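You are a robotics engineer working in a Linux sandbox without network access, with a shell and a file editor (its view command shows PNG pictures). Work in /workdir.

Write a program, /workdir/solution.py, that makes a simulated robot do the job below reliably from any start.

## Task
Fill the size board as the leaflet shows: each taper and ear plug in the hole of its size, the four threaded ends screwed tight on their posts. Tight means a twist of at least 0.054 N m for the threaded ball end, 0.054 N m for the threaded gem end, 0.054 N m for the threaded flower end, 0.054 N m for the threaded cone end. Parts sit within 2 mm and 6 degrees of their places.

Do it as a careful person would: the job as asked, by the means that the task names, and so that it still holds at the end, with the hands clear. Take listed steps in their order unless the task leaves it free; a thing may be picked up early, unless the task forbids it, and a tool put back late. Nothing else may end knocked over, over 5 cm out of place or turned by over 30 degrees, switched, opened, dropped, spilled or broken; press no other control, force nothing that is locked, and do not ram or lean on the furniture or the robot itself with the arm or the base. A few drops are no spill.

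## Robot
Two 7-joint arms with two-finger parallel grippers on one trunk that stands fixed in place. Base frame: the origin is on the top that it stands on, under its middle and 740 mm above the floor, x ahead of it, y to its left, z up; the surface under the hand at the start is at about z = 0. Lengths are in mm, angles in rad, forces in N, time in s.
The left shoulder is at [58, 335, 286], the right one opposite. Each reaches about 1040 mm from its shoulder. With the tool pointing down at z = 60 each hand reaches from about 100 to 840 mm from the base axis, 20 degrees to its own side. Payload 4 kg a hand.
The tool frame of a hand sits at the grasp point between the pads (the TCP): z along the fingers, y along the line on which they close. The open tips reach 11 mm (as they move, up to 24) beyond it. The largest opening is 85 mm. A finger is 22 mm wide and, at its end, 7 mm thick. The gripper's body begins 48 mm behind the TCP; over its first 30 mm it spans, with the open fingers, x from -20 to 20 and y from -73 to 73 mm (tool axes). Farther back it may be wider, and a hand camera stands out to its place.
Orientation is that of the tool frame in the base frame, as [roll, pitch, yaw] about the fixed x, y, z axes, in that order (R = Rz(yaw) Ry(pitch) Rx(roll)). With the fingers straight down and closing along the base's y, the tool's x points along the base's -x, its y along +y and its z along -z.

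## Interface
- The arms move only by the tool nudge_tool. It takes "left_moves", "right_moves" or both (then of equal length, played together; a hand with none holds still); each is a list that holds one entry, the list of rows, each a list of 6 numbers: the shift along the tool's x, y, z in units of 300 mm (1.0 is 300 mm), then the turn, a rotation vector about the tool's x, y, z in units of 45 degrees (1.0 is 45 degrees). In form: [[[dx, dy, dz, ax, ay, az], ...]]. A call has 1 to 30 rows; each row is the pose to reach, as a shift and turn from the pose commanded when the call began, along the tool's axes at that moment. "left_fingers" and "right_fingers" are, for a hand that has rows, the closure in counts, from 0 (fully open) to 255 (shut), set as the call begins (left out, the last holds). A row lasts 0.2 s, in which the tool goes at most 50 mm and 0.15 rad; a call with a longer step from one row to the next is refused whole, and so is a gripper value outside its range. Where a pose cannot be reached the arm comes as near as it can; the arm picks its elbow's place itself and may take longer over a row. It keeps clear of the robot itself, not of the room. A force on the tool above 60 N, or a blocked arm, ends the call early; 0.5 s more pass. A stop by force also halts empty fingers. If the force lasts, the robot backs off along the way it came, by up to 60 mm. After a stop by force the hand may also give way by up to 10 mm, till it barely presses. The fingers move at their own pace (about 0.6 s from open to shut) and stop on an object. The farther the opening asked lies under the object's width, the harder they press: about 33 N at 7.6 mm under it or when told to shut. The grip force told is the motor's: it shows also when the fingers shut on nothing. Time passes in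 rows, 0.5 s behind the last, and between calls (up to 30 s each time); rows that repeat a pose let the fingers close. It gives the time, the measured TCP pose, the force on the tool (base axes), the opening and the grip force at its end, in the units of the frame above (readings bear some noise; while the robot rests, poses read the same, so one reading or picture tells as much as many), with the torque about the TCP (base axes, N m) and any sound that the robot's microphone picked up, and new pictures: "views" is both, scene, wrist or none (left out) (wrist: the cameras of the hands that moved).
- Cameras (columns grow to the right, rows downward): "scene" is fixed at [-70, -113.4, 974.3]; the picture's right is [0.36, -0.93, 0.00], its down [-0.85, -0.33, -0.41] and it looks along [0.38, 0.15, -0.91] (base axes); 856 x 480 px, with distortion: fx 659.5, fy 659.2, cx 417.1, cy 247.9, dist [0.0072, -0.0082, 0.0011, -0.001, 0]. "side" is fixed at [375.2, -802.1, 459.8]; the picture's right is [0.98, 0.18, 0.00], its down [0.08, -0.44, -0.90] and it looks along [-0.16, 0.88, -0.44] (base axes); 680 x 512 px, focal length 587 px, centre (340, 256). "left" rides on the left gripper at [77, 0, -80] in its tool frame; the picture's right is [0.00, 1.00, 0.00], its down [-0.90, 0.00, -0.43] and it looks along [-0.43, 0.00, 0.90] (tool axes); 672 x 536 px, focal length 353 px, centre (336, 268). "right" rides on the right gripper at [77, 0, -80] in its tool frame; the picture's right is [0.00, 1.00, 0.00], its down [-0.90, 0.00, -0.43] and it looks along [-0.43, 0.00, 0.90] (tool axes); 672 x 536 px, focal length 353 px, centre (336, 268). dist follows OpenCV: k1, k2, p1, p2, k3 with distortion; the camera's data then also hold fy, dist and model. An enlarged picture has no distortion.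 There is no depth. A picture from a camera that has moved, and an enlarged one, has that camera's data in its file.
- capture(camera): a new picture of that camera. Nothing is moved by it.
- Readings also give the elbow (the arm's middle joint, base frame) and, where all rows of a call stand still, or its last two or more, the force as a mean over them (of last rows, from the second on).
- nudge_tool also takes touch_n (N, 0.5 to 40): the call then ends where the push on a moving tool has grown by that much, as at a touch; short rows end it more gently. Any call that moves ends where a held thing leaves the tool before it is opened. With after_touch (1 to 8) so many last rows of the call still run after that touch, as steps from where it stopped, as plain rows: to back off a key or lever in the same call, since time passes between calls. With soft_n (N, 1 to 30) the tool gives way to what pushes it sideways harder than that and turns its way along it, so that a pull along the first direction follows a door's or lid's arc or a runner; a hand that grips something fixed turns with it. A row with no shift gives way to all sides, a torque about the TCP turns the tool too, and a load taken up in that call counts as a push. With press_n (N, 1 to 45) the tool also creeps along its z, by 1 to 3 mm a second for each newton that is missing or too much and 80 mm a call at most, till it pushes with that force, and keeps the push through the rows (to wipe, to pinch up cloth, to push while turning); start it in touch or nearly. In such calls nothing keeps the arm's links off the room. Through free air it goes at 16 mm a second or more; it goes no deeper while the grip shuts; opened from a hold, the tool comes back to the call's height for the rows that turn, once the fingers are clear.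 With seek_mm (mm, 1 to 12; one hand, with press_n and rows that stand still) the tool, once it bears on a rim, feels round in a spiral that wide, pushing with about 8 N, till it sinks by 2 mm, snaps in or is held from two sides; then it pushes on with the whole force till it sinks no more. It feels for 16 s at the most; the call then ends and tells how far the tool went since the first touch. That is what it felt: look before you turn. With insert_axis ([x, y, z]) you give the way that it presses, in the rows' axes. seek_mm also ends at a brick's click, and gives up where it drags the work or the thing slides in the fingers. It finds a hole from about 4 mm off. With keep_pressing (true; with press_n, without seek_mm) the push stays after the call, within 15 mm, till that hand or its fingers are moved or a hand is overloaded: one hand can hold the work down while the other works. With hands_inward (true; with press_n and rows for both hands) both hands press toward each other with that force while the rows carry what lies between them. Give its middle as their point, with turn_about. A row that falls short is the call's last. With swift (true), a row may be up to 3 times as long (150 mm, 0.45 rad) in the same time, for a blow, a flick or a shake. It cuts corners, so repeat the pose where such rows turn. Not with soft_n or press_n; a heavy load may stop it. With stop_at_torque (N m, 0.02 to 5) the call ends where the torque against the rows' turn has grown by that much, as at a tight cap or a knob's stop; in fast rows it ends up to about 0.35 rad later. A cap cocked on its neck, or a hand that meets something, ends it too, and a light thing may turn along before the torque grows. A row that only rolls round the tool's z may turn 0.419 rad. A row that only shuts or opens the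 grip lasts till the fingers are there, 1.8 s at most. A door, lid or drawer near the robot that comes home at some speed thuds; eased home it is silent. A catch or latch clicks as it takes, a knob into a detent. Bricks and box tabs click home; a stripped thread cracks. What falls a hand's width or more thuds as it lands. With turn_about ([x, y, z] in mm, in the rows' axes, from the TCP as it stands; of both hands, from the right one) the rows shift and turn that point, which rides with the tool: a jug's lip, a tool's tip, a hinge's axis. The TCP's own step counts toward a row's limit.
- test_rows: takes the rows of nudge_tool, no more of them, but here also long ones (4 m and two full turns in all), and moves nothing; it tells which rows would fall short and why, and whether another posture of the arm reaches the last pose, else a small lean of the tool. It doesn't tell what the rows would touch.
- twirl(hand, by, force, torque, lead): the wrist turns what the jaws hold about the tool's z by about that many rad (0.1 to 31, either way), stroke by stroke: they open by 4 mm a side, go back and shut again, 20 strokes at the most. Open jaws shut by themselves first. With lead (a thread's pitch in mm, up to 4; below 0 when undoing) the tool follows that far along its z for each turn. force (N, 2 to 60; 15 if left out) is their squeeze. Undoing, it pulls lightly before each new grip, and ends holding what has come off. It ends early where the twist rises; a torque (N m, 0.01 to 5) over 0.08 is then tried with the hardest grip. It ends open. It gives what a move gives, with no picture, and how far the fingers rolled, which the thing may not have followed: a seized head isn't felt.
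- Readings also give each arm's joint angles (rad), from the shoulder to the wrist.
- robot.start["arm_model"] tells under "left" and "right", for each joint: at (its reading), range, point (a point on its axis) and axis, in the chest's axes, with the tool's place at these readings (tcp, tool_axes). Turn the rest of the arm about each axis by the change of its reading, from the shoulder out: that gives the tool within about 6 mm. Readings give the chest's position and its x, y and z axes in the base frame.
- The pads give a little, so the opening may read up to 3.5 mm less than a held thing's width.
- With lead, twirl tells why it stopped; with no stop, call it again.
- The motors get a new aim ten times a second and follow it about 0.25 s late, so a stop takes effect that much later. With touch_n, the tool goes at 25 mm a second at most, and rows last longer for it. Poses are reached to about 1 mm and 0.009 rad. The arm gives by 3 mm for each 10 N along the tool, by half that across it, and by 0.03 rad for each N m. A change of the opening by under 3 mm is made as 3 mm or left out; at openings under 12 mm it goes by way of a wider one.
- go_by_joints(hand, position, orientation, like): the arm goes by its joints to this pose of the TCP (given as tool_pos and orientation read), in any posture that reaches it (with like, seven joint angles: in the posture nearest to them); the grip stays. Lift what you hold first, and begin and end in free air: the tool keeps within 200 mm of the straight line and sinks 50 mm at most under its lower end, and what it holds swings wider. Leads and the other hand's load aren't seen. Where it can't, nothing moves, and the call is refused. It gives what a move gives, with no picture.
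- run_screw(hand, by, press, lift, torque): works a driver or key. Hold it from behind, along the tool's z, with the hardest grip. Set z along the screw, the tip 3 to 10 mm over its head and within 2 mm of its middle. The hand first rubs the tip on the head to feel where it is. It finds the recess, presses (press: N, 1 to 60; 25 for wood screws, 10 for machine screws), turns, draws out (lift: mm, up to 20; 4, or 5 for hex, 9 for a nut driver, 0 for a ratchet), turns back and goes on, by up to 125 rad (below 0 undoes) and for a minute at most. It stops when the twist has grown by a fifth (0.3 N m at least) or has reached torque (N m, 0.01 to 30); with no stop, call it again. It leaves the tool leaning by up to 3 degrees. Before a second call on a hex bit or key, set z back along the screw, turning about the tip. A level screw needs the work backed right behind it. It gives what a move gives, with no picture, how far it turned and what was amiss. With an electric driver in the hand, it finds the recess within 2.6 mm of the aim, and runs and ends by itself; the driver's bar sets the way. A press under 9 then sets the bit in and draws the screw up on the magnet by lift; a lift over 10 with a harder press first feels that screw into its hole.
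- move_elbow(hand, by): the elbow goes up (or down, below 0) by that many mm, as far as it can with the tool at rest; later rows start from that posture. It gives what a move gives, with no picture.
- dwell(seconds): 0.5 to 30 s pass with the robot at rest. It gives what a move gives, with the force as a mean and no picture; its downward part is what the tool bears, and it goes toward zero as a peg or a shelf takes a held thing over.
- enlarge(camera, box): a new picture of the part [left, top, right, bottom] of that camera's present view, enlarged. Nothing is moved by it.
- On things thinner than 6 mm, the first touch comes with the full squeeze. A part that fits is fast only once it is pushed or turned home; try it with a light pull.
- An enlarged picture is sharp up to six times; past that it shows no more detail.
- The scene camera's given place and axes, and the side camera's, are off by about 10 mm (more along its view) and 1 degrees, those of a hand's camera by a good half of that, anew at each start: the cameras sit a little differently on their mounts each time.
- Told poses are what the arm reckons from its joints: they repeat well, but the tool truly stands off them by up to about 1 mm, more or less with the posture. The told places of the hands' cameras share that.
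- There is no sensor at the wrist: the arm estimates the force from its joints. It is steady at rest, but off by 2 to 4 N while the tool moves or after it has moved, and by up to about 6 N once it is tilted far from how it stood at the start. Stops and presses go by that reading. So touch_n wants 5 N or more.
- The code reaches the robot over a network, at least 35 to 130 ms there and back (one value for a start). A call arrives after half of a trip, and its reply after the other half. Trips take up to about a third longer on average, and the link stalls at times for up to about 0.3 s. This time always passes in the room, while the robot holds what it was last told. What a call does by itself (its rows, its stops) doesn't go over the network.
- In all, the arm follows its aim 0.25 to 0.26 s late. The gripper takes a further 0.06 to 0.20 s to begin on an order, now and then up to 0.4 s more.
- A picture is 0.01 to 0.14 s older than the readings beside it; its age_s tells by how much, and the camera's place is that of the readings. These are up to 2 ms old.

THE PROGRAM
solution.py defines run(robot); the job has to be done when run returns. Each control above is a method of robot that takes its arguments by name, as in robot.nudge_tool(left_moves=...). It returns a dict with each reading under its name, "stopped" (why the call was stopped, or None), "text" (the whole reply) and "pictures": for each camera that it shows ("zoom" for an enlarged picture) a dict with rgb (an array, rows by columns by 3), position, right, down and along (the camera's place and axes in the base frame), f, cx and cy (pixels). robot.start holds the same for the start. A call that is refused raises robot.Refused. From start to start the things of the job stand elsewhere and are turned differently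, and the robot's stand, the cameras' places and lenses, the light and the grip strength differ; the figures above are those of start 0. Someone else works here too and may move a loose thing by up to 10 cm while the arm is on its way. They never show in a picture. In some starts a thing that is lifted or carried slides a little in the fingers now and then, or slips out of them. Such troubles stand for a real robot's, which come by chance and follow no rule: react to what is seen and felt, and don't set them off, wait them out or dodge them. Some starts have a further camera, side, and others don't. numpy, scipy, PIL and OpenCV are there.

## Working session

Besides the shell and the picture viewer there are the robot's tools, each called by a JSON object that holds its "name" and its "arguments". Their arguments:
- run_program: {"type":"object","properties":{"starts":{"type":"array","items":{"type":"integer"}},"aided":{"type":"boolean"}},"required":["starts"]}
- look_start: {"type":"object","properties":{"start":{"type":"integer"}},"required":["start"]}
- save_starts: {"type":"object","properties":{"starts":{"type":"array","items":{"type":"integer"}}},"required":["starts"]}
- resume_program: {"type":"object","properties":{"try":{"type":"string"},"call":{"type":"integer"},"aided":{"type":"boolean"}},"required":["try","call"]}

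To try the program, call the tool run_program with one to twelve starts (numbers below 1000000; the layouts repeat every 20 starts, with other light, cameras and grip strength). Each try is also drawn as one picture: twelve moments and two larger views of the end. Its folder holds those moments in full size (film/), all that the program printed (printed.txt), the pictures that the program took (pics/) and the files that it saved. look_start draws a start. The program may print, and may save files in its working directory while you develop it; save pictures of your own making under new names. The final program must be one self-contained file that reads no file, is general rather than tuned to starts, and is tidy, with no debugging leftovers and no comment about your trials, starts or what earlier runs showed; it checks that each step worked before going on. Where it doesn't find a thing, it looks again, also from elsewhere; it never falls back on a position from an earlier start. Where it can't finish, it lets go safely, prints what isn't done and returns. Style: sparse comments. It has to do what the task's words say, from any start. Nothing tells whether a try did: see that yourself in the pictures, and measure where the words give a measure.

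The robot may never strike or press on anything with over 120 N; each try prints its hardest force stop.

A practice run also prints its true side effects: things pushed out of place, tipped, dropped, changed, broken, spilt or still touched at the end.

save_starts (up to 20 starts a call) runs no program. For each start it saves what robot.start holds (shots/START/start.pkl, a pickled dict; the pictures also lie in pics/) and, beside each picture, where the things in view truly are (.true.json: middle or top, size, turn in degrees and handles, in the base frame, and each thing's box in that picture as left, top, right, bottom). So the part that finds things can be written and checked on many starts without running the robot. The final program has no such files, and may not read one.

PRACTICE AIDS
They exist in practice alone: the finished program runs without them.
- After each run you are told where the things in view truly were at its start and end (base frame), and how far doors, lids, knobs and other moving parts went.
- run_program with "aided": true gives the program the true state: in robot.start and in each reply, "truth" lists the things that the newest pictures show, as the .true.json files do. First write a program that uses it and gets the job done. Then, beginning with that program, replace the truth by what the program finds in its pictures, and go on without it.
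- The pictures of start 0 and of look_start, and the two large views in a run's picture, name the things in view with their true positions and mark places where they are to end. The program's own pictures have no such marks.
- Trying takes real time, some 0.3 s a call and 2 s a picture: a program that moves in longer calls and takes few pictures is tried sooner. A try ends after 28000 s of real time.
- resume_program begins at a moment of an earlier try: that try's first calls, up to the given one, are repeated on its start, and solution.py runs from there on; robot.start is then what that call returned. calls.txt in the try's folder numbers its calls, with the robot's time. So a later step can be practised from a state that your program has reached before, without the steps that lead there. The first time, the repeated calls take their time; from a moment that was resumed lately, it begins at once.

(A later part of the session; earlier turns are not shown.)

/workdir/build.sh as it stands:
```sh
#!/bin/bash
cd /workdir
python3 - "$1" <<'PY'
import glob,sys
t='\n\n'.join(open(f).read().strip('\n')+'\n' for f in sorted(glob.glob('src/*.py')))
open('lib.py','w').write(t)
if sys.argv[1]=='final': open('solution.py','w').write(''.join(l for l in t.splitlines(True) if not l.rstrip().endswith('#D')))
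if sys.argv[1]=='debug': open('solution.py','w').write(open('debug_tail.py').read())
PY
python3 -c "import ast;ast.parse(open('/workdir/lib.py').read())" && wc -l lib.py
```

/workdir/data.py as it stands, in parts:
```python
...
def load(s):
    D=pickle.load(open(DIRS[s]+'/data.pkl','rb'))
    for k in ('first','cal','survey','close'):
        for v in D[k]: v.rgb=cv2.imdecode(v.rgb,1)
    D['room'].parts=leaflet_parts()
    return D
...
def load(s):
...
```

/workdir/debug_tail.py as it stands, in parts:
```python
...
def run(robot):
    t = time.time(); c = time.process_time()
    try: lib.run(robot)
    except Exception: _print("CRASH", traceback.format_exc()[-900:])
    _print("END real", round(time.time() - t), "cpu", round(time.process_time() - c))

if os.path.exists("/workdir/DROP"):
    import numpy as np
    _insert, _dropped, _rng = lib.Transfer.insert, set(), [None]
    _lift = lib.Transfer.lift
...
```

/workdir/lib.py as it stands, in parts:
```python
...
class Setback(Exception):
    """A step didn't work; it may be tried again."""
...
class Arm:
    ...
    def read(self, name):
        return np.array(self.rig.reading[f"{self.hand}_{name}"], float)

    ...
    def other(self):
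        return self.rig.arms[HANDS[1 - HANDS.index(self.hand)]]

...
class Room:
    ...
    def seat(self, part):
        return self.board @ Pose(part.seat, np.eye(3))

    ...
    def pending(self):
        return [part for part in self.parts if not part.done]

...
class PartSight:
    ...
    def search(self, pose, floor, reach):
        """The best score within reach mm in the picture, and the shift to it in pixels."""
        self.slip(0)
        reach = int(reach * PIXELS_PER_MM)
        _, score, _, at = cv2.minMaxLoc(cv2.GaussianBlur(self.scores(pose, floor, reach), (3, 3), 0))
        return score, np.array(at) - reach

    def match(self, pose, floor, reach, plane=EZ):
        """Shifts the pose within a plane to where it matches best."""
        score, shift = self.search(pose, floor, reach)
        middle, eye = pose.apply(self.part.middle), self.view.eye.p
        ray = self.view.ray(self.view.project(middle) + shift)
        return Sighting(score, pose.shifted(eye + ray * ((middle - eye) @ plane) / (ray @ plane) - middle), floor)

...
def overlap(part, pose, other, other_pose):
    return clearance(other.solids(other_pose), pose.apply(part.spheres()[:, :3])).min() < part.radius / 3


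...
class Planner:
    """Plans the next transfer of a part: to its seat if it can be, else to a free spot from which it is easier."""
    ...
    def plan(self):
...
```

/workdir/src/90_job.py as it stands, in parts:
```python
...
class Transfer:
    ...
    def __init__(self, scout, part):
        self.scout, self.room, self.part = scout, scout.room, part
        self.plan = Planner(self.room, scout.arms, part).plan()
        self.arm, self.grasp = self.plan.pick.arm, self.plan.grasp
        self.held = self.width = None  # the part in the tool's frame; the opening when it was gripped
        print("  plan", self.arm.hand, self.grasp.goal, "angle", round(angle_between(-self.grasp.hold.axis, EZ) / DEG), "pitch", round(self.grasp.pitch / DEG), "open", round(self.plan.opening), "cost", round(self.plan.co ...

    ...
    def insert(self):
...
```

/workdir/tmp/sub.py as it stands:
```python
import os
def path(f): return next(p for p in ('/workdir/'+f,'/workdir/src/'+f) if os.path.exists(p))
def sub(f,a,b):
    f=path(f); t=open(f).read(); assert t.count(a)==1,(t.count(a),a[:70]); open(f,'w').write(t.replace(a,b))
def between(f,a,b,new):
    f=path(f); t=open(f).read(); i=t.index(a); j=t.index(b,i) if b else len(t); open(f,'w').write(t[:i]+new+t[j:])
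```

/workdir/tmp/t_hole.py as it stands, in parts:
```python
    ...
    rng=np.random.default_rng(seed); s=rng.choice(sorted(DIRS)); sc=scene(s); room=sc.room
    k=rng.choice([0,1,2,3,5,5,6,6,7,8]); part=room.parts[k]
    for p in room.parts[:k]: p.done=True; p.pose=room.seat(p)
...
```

```bash
cd /workdir; sed -i 's/k=rng.choice(\[0,1,2,3,5,5,6,6,7,8\])/k=int(rng.choice([0,1,2,3,5,5,6,6,7,8]))/' tmp/t_hole.py; (timeout 550 python3 tmp/t_hole.py 0 20 > tmp/a.txt 2>&1 &) ; timeout 550 python3 tmp/t_hole.py 20 40; sleep 15; cat tmp/a.txt
```

```text
20 L 13 16 mm taper in 18 mm 12 44 l:board(2) True
21 L 3 14 mm ear plug in 18 mm 38 32 l:standing(10) r:board(4) True
22 L 8 18 mm taper in 20 mm 14 72 r:board(2) True
23 L 0 14 mm ear plug in 18 mm 148 41 r:aside(8) r:lying(10) l:standing(7) l:board(2) True
24 L 4 18 mm taper in 20 mm 14 146 l:board(3) True
25 L 5 14 mm taper in 20 mm 2 78 r:board(2) True
26 L 13 12 mm ear plug in 18 mm 132 256 l:aside(6) l:standing(6) l:board(3) True
27 L 0 14 mm ear plug in 16 mm 176 116 r:lying(12)[z293] r:standing(6) r:board(3) True
28 L 7 16 mm ear plug in 18 mm 30 12 l:standing(6) l:board(3) True
29 L 14 12 mm taper in 18 mm 4 187 r:board(2) True
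30 L 1 16 mm taper in 20 mm 24 33 r:board(2) True
31 L 6 18 mm ear plug in 20 mm 150 242 l:lying(10) l:standing(6) l:board(2) True
32 L 13 14 mm taper in 20 mm 32 136 r:standing(4) r:board(2) !no way r:board(6)[try20] True
33 L 13 12 mm ear plug in 16 mm 20 91 r:standing(6) r:board(2) True
34 L 0 12 mm taper in 14 mm 12 87 l:board(2) True
35 L 1 18 mm taper in 20 mm 6 165 r:board(2) True
36 L 4 14 mm taper in 18 mm 24 322 r:board(2) True
37 L 1 14 mm ear plug in 18 mm 138 253 r:aside(4) l:lying(7) r:standing(6) r:board(3) True
38 L 2 12 mm ear plug in 16 mm 48 228 l:standing(6) r:board(4) True
39 L 14 12 mm ear plug in 14 mm 132 110 l:aside(6) l:standing(6) l:board(2) True
20 0
0 L 13 14 mm ear plug in 18 mm 166 6 l:aside(5) l:lying(8) l:standing(5) l:board(2) True
1 L 5 12 mm ear plug in 20 mm 170 341 r:lying(13) r:standing(7) r:board(2) True
2 L 13 16 mm taper in 18 mm 12 293 l:board(2) True
3 L 8 12 mm taper in 14 mm 12 288 l:board(2) True
4 L 7 18 mm ear plug in 20 mm 48 351 r:standing(7) r:board(2) True
5 L 7 16 mm ear plug in 18 mm 48 103 l:aside(7) l:standing(7) r:board(3) True
6 L 4 12 mm ear plug in 18 mm 16 135 r:board(4) True
7 L 14 14 mm ear plug in 20 mm 4 81 r:board(3) True
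8 L 7 18 mm taper in 20 mm 14 355 r:board(1) True
9 L 4 16 mm ear plug in 20 mm 8 280 l:board(4) True
10 L 8 18 mm ear plug in 20 mm 132 298 r:aside(7) l:standing(7) l:board(2) True
11 L 1 14 mm taper in 20 mm 0 216 r:board(2) True
12 L 6 16 mm taper in 20 mm 14 68 r:board(2) True
13 L 13 16 mm ear plug in 20 mm 6 94 r:board(3) True
14 L 1 16 mm ear plug in 20 mm 48 309 r:lying(6) r:standing(4) r:board(3) True
15 L 14 14 mm ear plug in 20 mm 20 16 r:standing(5) r:board(2) True
16 L 5 12 mm ear plug in 20 mm 178 125 r:lying(11) r:standing(7) r:board(2) True
17 L 8 16 mm ear plug in 18 mm 10 132 l:board(3) True
18 L 13 18 mm taper in 20 mm 14 258 r:board(2) True
19 L 6 12 mm ear plug in 16 mm 132 22 r:aside(6) l:standing(6) l:board(2) True
20 0
```

```bash
cd /workdir; f(){ grep -v -E "^  (dump|check|joints|twirl)" runs/026_start$1/trace.txt | grep -B$3 -A$4 "$2" | cut -c1-140; echo; }; f 1001 "doesn't go in" 16 3; f 2027 "didn't get hold" 11 4; f 2035 "didn't get hold" 5 5;  f 2035 "cone end isn't" 11 4; grep -h -E "calib|STEP" runs/026*/trace.txt | cut -c1-80; grep -h joints runs/026*/trace.txt | python3 -c "
import sys,re,numpy as np
Q=np.array([np.array(re.findall(r'-?\d+\.?\d*(?:e-?\+?\d+)?',l)[:7],float) for l in sys.stdin if len(re.findall(r'-?\d+\.?\d*(?:e-?\+?\d+)?',l))>=7]); print(np.abs(Q).max(0))"
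```

```text
  down [-0.1 -0.1 -0.5] [0.9 0.4 1.3]
PART 12 mm ear plug 762
  seen 2 0.77 [218.1 148.4  10. ] 0 0
  plan right board angle 0 pitch 0 open 28 cost 3.9 [309.   4. 134.]
  near 0.76 [-0.9 -0.5  0. ]
  grip 14.1 14.0 [-0.   0.3 -0.1]
  held [0.76, 0.77] [ 0.2 -0.1 -0.2] [-0.   0.3  0. ] w 14.1
  board 0.92 [-1.6 -0.6  0. ]
  held [0.52, 0.52] [1.7 0.  0. ] [ 0.  -0.9  0. ] w 13.4
  board 0.92 [-0.1  0.3  0. ]
  held [0.58, 0.58] [-0.1 -0.  -0. ] [-0. -1.  0.] w 13.4
  touch [0.  0.5 7.9] [0.  1.  1.6]
  press [0.  0.7 7.8] [-1.   1.3  7.5]
  seek [2.7 2.2 2.5] None
  held [0.59, 0.58] [ 1.7 -0.2  1. ] [ 0.1  4.8 -0.1] w 14.1
  down [-0.   0.2  1.6] [-1.   1.4  0.6]
Setback with the 12 mm ear plug: the 12 mm ear plug doesn't go in.
PART 12 mm ear plug 850
  seen 2 0.75 [221.1 148.2  10. ] 0 0
  plan right board angle 0 pitch 0 open 28 cost 3.9 [308.   3. 134.]

  held [0.85, 0.85] [ 1.  -0.2 -0. ] [ 0.1  3.1 -0. ] w 18.4
  board 0.85 [-0.1  0.1  0. ]
  held [0.86, 0.86] [-0.6  0.   0. ] [-0.  -1.4  0. ] w 18.4
  touch [-0.2 -0.5  2.4] [ 0.5  0.  -0.3]
  press [-0.2 -0.6  2.3] [-0.1  1.5  7.6]
  board 0.99 [-0.2 -0.2  0. ]
PART threaded cone end 2035
  seen 3 0.58 [ 114.6 -182.9    7.2] 89 0
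  plan right standing angle 49 pitch 20 open 28 cost 19.5 [ 430. -257.   57.]
  near 0.67 [3.3 5.  0. ]
  grip 0.0 14.1 [0.5 0.8 1.4]
Setback with the threaded cone end: the fingers didn't get hold of the threaded cone end.
PART threaded cone end 2084
  seen 2 0.77 [ 103.6 -193.9    5.7] 115 0
  plan left lying angle 90 pitch 89 open 28 cost 27.8 [ 371. -120.   57.]
  near 0.77 [ 0.  -0.1 -0. ]

PART 20 mm taper 547
  seen 2 0.81 [184.9 403.5  38.7] 0 0
  plan right standing angle 5 pitch 0 open 34 cost 17.9 [160. 151.  82.]
  near 0.63 [-0.4  0.6 -0. ]
  grip 33.7 19.8 [ 0.6 -0.7  9. ]
Setback with the 20 mm taper: the fingers didn't get hold of the 20 mm taper.
PART 20 mm taper 588
  seen 2 0.8 [184.5 402.9  38.9] 0 0
  plan right standing angle 10 pitch 0 open 34 cost 21.6 [162. 149.  82.]
  near 0.79 [-0.3  0.  -0. ]
  grip 20.1 19.8 [-0.2  0.  -0.2]

  board 1.0 [-0.1 -0.5  0. ]
  held [0.86, 0.86] [-0.1  0.2  0. ] [-0.1  0.   0. ] w 18.0
  board 0.97 [-0.1 -0.2  0. ]
  held [0.84, 0.84] [-0.4  0.4  0. ] [-0. -1.  0.] w 17.7
  touch [0.2 0.7 2.5] [-0.2  0.9  2.6]
  press [0.2 0.8 2.5] [-1.2  3.2  8.3]
  board 1.0 [-0.1 -0.   0. ]
PART threaded cone end 1882
  seen 3 0.6 [ 278.1 -189.3   16.2] 89 9
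  plan right standing angle 54 pitch 20 open 28 cost 18.1 [ 430. -343.   57.]
  near 0.6 [ 5.8  2.5 -0. ]
Setback with the threaded cone end: the threaded cone end isn't where it was.
PART threaded cone end 1920
  seen 3 0.58 [ 278.2 -189.3   16.2] 89 9
  plan right standing angle 54 pitch 20 open 28 cost 22.5 [ 430. -343.   57.]
  near 0.74 [-0.4  0.3 -0. ]

calibration 0.95 [-5.3  5.2 -5.9] [305.1 -80.6   0. ] [-10.   4.   0.]
calibration 0.91 [ 0.9 -2.7 -5.6] [303.9 -80.7   0. ] [-1. -8.  0.]
calibration 0.94 [-0.  -6.2  2.5] [255.6  20.3   0. ] [3. 0. 0.]
calibration 0.96 [10.8  5.1  6.8] [255.   19.8   0. ] [ -5. -10.   0.]
calibration 0.93 [2.1 4.6 6.7] [305.9  69.9   0. ] [-7.  5.  0.]
calibration 0.96 [3.5 1.8 3.6] [305.2  69.8   0. ] [ -2. -10.   0.]
calibration 0.96 [ 3.8 -6.2  5.4] [305.2 -30.3   0. ] [10. -3.  0.]
calibration 0.94 [ 3.2 -3.5 -2.4] [305.3 -30.    0. ] [ 8. -0.  0.]
calibration 0.97 [-2.  -0.9 -6.6] [255.4  69.6   0. ] [0. 7. 0.]
calibration 0.94 [-2.4 -2.7  8.3] [255.4  69.1   0. ] [-2.  2.  0.]
calibration 0.95 [-1.1 -8.2 -6.8] [305.   69.7   0. ] [ 5. 10.  0.]
calibration 0.95 [ 4.9  4.  -7.5] [305.3  69.8   0. ] [ 0. -8.  0.]
calibration 0.95 [-1.9 -3.5 -1. ] [ 305.1 -130.5    0. ] [ 0. -3.  0.]
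calibration 0.95 [ 0.7 -5.   3.9] [ 305.  -130.1    0. ] [ 8. -0.  0.]
calibration 0.91 [  5.8  -4.4 -11.3] [305.2 -80.4   0. ] [ 8. -5.  0.]
calibration 0.95 [-5.3 -1.   9.8] [304.7 -80.8   0. ] [ 5. -1.  0.]
[1.792 1.072 1.112 2.489 1.18  1.133 3.032]
```

```bash
cd /workdir; python3 - <<'E'
import sys; sys.path.insert(0,'tmp')
from sub import *
sub('90_job.py','''        self.plan = Planner(self.room, scout.arms, part).plan()
''','''        for other in self.room.pending():
            if other is not part and other.pose is not None and overlap(part, self.room.seat(part), other, other.pose):
                raise Setback(f"the {other.name} lies in its place")
        self.plan = Planner(self.room, scout.arms, part).plan()
''')
E
./build.sh debug; awk '$2>985 && $2<1040' runs/026_start2046/calls.txt | tr '\n' ';'; awk '$1>985 && $1<1040' runs/026_start2046/log.txt | grep go_by | cut -c1-70
```

```text
2012 lib.py
445 989.1 s go_by_joints;446 990.1 s dwell;447 990.2 s enlarge;448 1000.0 s go_by_joints;449 1001.0 s dwell;450 1001.1 s enlarge;451 1012.5 s go_by_joints;452 1013.6 s dwell;453 1013.6 s enlarge;454 1024.1 s go_by_joints;455 1025.2 s dwell;456 1025.2 s enlarge;457 1032.9 s go_by_joints;458 1033.9 s dwell;459 1034.0 s enlarge;989.1 go_by_joints right {} [208.9, -478.5, 216.4] [2.702, -0.173, 2.7
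1000.0 go_by_joints right {} [403.8, -472.2, 216.5] [-2.703, -0.173, -
1012.5 go_by_joints right {} [403.3, -542.9, 232.9] [3.138, 0.089, 2.7
1024.1 go_by_joints right {} [287.0, -582.0, 233.8] [3.14, 0.087, -0.3
1032.9 go_by_joints right {} [-16.5, -542.6, 233.5] [-3.138, 0.087, 2.
```

{"name": "resume_program", "arguments": {"try": "026_start2046", "call": 456}}

```text
start 2046: the program ran to its end; ended at 1025 s after 0 calls; force stops 0; side effects: none; picture: runs/027_start2046/film.png
truly, at the start (base frame, mm): stretching taper middle [251.0, 157.0, 37.0], turned -107.0 degrees; stone ear plug middle [119.0, -266.0, 10.0], turned 158.0 degrees; stretching taper middle [303.0, 164.0, 38.0], turned -107.0 degrees; stone ear plug middle [124.0, -200.0, 10.0], turned 103.0 degrees; stretching taper middle [237.0, 114.0, 40.0], turned -107.0 degrees; stone ear plug middle [30.0, -412.0, 10.0], turned 2.0 degrees; stretching taper middle [276.0, 79.0, 41.0], turned -107.0 degrees; stone ear plug middle [417.0, -465.0, 10.0], turned -69.0 degrees; stretching taper middle [175.0, 32.0, 39.0], turned 2.0 degrees; stone ear plug middle [389.0, 51.0, 10.0], turned 110.0 degrees; threaded ball end middle [307.0, -475.0, 7.0], turned 57.0 degrees; threaded gem end middle [181.0, -375.0, 8.0], turned -58.0 degrees; threaded flower end middle [503.0, -396.0, 7.0], turned 180.0 degrees; threaded cone end middle [109.0, -497.0, 6.0], turned -55.0 degrees; pompom keyring middle [649.0, -460.0, 309.0], turned -94.0 degrees; suede tassel middle [649.0, 290.0, 305.0], turned -91.0 degrees
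truly, at the end (base frame, mm): stretching taper middle [356.0, -46.0, 47.0], turned -57.0 degrees; stone ear plug middle [309.0, -85.0, 24.0], turned 75.0 degrees; stretching taper middle [356.0, -88.0, 48.0], turned -144.0 degrees; stone ear plug middle [124.0, -200.0, 10.0], turned 103.0 degrees; stretching taper middle [356.0, -130.0, 50.0], turned -142.0 degrees; stone ear plug middle [30.0, -412.0, 10.0], turned 2.0 degrees; stretching taper middle [356.0, -172.0, 51.0], turned -107.0 degrees; stone ear plug middle [417.0, -465.0, 10.0], turned -69.0 degrees; stretching taper middle [356.0, -214.0, 53.0], turned 111.0 degrees; stone ear plug middle [389.0, 51.0, 10.0], turned 110.0 degrees; threaded ball end middle [307.0, -475.0, 7.0], turned 57.0 degrees; threaded gem end middle [181.0, -375.0, 8.0], turned -58.0 degrees; threaded flower end middle [503.0, -396.0, 7.0], turned 180.0 degrees; threaded cone end middle [109.0, -497.0, 6.0], turned -55.0 degrees; felt jewellery pad middle [290.0, -365.0, 5.0], turned -90.0 degrees; suede tassel middle [649.0, 380.0, 305.0], turned -96.0 degrees
CRASH Traceback (most recent call last):
  File "solution.py", line 17, in run
    try: lib.run(robot)
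         ~~~~~~~^^^^^^^
  File "/workdir/lib.py", line 1998, in run
    job, reasons = Job(robot), {}
                   ~~~^^^^^^^
  File "/workdir/lib.py", line 1538, in __init__
    self.rig = Rig(robot)
               ~~~^^^^^^^
  File "/workdir/lib.py", line 455, in __init__
    self.arms = {hand: Arm(self, hand) for hand in HANDS}
                       ~~~^^^^^^^^^^^^
  File "/workdir/lib.py", line 254, in __init__
    self.camera = Camera(rig.reading["pictures"][hand], self.pose)
                         ~~~~~~~~~~~~~~~~~~~~~~~^^^^^^
KeyError: 'left'

END real 0 cpu 0
```

```bash
cd /workdir; python3 - <<'E'
import sys; sys.path.insert(0,'tmp')
from sub import *
sub('debug_tail.py','''    t = time.time(); c = time.process_time()
''','''    t = time.time(); c = time.process_time()
    if robot.start["clock"] > 1:
        start = dict(robot.dwell(seconds=0.5)); start["pictures"] = {h: robot.capture(camera=h)["pictures"][h] for h in lib.HANDS}
        start["arm_model"] = robot.start.get("arm_model") or pickle.load(open("/workdir/shots/6/start.pkl", "rb"))["arm_model"]
        class Proxy:
            def __getattr__(self, k, robot=robot): return start if k == "start" else getattr(robot, k)
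        robot = Proxy()
''')
E
./build.sh debug
```

```text
2012 lib.py
```

{"name": "resume_program", "arguments": {"try": "026_start2046", "call": 456}}

```text
start 2046: the program ran to its end; ended at 3758 s after 1094 calls; force stops 0; side effects: none; picture: runs/028_start2046/film.png
truly, at the start (base frame, mm): stretching taper middle [251.0, 157.0, 37.0], turned -107.0 degrees; stone ear plug middle [119.0, -266.0, 10.0], turned 158.0 degrees; stretching taper middle [303.0, 164.0, 38.0], turned -107.0 degrees; stone ear plug middle [124.0, -200.0, 10.0], turned 103.0 degrees; stretching taper middle [237.0, 114.0, 40.0], turned -107.0 degrees; stone ear plug middle [30.0, -412.0, 10.0], turned 2.0 degrees; stretching taper middle [276.0, 79.0, 41.0], turned -107.0 degrees; stone ear plug middle [417.0, -465.0, 10.0], turned -69.0 degrees; stretching taper middle [175.0, 32.0, 39.0], turned 2.0 degrees; stone ear plug middle [389.0, 51.0, 10.0], turned 110.0 degrees; threaded ball end middle [307.0, -475.0, 7.0], turned 57.0 degrees; threaded gem end middle [181.0, -375.0, 8.0], turned -58.0 degrees; threaded flower end middle [503.0, -396.0, 7.0], turned 180.0 degrees; threaded cone end middle [109.0, -497.0, 6.0], turned -55.0 degrees; pompom keyring middle [649.0, -460.0, 309.0], turned -94.0 degrees; suede tassel middle [649.0, 290.0, 305.0], turned -91.0 degrees
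truly, at the end (base frame, mm): stretching taper middle [356.0, -46.0, 47.0], turned -57.0 degrees; stone ear plug middle [309.0, -46.0, 24.0], turned -134.0 degrees; stretching taper middle [356.0, -88.0, 48.0], turned -144.0 degrees; stone ear plug middle [309.0, -88.0, 24.0], turned 134.0 degrees; stretching taper middle [356.0, -130.0, 50.0], turned -142.0 degrees; stone ear plug middle [309.0, -130.0, 24.0], turned -87.0 degrees; stretching taper middle [356.0, -172.0, 51.0], turned -107.0 degrees; stone ear plug middle [309.0, -172.0, 24.0], turned 126.0 degrees; stretching taper middle [356.0, -214.0, 53.0], turned 111.0 degrees; stone ear plug middle [309.0, -214.0, 24.0], turned 31.0 degrees; threaded ball end middle [250.0, -55.0, 37.0], turned -34.0 degrees; threaded gem end middle [250.0, -105.0, 34.0], turned -55.0 degrees; threaded flower end middle [251.0, -156.0, 33.0], turned -116.0 degrees; threaded cone end middle [250.0, -205.0, 37.0], turned 164.0 degrees; pompom keyring middle [649.0, -460.0, 309.0], turned -94.0 degrees; pompom keyring middle [649.0, -550.0, 309.0], turned -89.0 degrees
Setback with the 16 mm ear plug: the 16 mm ear plug isn't where it was.
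Setback with the 16 mm ear plug: it was elsewhere.
Setback with the 18 mm ear plug: the 18 mm ear plug slid in the fingers.
Setback with the threaded gem end: stopped (left hand): the held thing left the tool; the commanded pose is now the measured one.
Setback with the threaded gem end: it was elsewhere.
REFUSED it found no way there; nothing moved
REFUSED it found no way there; nothing moved
Setback with the threaded cone end: stopped (right hand): the held thing left the tool; the commanded pose is now the measured one.
Setback with the threaded cone end: it was elsewhere.
END real 1535 cpu 137
```

```bash
cd /workdir; grep -v -E "^  (dump|check|joints|twirl|board|touch|press)" runs/028_start2046/trace.txt | awk '/calib/{print} /PART 12 mm ear/{f=1} f' | head -26 | cut -c1-130; grep -B2 -A4 REFUSED runs/028_start2046/log.txt | cut -c1-130
cp -r src bak/src_028
```

```text
calibration 0.83 [-1.5 -3.4 -0.9] [ 305.2 -130.6    0. ] [ 0. -3.  0.]
calibration 0.82 [ 2.5 -5.   3.9] [ 304.9 -130.1    0. ] [ 7. -3.  0.]
PART 12 mm ear plug 1469
  seen 3 0.74 [310.6 -83.4  23.5] 30 20
  plan right standing angle 5 pitch 0 open 21 cost 17.3 [124. 147.  66.]
  near 0.92 [0.6 0.3 0. ]
  grip 14.1 14.0 [-0.3 -0.2  0.9]
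  held [0.6, 0.6] [-2.7  0.1 -0.4] [-0.1 -5.  -0. ] w 13.6
  held [0.56, 0.54] [-0.1 -0.3  0.3] [ 0.1 -0.3  0. ] w 13.6
  down [-0.2  0.3  0.5] [-2.1 -0.2  3. ]
PART 12 mm ear plug 1525
  seen 2 0.79 [128.  153.9  10. ] 0 0
  plan right board angle 0 pitch 0 open 28 cost 4.0 [309. -46. 134.]
  near 0.75 [-0.8  0.8  0. ]
  grip 14.1 14.0 [-0.2  0.3  0.3]
  held [0.69, 0.7] [-0.3 -0.  -0.3] [-0.1  0.6  0. ] w 14.1
  held [0.66, 0.66] [ 0.1  0.1 -0. ] [0.  0.6 0. ] w 14.1
  held [0.67, 0.67] [-0. -0. -0.] [-0.  0.  0.] w 14.1
PART 14 mm ear plug 1604
  seen 2 0.83 [ 124.1 -200.3   10.1] 0 0
  plan left board angle 0 pitch 0 open 30 cost 3.6 [310. -88. 134.]
  near 0.88 [-0.5 -0.3  0. ]
  grip 16.0 16.0 [ 0.5 -0.1  0.5]
  held [0.63, 0.63] [-0.2  0.1 -0.3] [-0.   2.1 -0.1] w 16.0
  held [0.57, 0.57] [ 0.1 -0.1 -0. ] [-0.   0.4  0. ] w 16.0
  held [0.58, 0.58] [-0.1 -0.  -0. ] [ 0.  -0.4  0. ] w 16.0
  held [0.66, 0.66] [ 0.6 -0.  -0.3] [-0.   2.1  0. ] w 14.7
2874.8 go_by_joints left {} [306.8, -323.2, 133.8] [3.142, -0.958, -0.695] F [0.9, 0.1, -0.6] w 14.7 
REFUSED it found no way there; nothing moved
REFUSED it found no way there; nothing moved
2876.9 go_by_joints left {} [361.3, -349.3, 167.2] [2.518, -0.738, -0.042] F [0.4, 0.7, 1.8] w 14.7 
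2880.7 go_by_joints left {} [229.3, -305.8, 84.3] [2.592, -0.089, -0.194] F [0.7, -0.2, 0.5] w 14.7 
2883.4 go_by_joints left {} [142.7, -120.2, 58.5] [3.14, 0.419, 0.004] F [0.2, 0.3, 0.2] w 14.7 
2884.4 dwell left {'seconds': 0.5} [142.5, -120.4, 58.1] [3.14, 0.417, 0.003] F [0.3, 0.4, 0.1] w 14.7 
```

```bash
cd /workdir; echo 0.3 > DROP; ./build.sh debug; rm -rf runs/024_start1001/dump_* runs/00[1-9]_*/pics; cat > tmp/verdict.py <<'E'
import sys,glob,re
for d in sorted(glob.glob(f'/workdir/runs/{sys.argv[1]}_*')):
    t=open(d+'/trace.txt').read().split('\n')
    odd=[re.sub(r'Setback with the |; the commanded.*','',l)[:90] for l in t if re.match('Setback|Looking|Stopped|Not done|CRASH',l) and not re.search('dropped for|elsewhere|left the tool',l)]
    print(d[14:],'drops',sum(l.startswith('DROP') for l in t),'slips',sum('left the tool' in l for l in t),'surveys',sum('elsewhere' in l or "it isn't found" in l for l in t),'refused',sum('REFUSED' in l for l in t),'steps',sum('STEP' in l for l in t),'aside',sum(' aside ' in l for l in t))
    for l in odd: print('    ',l)
E
```

```text
2012 lib.py
```

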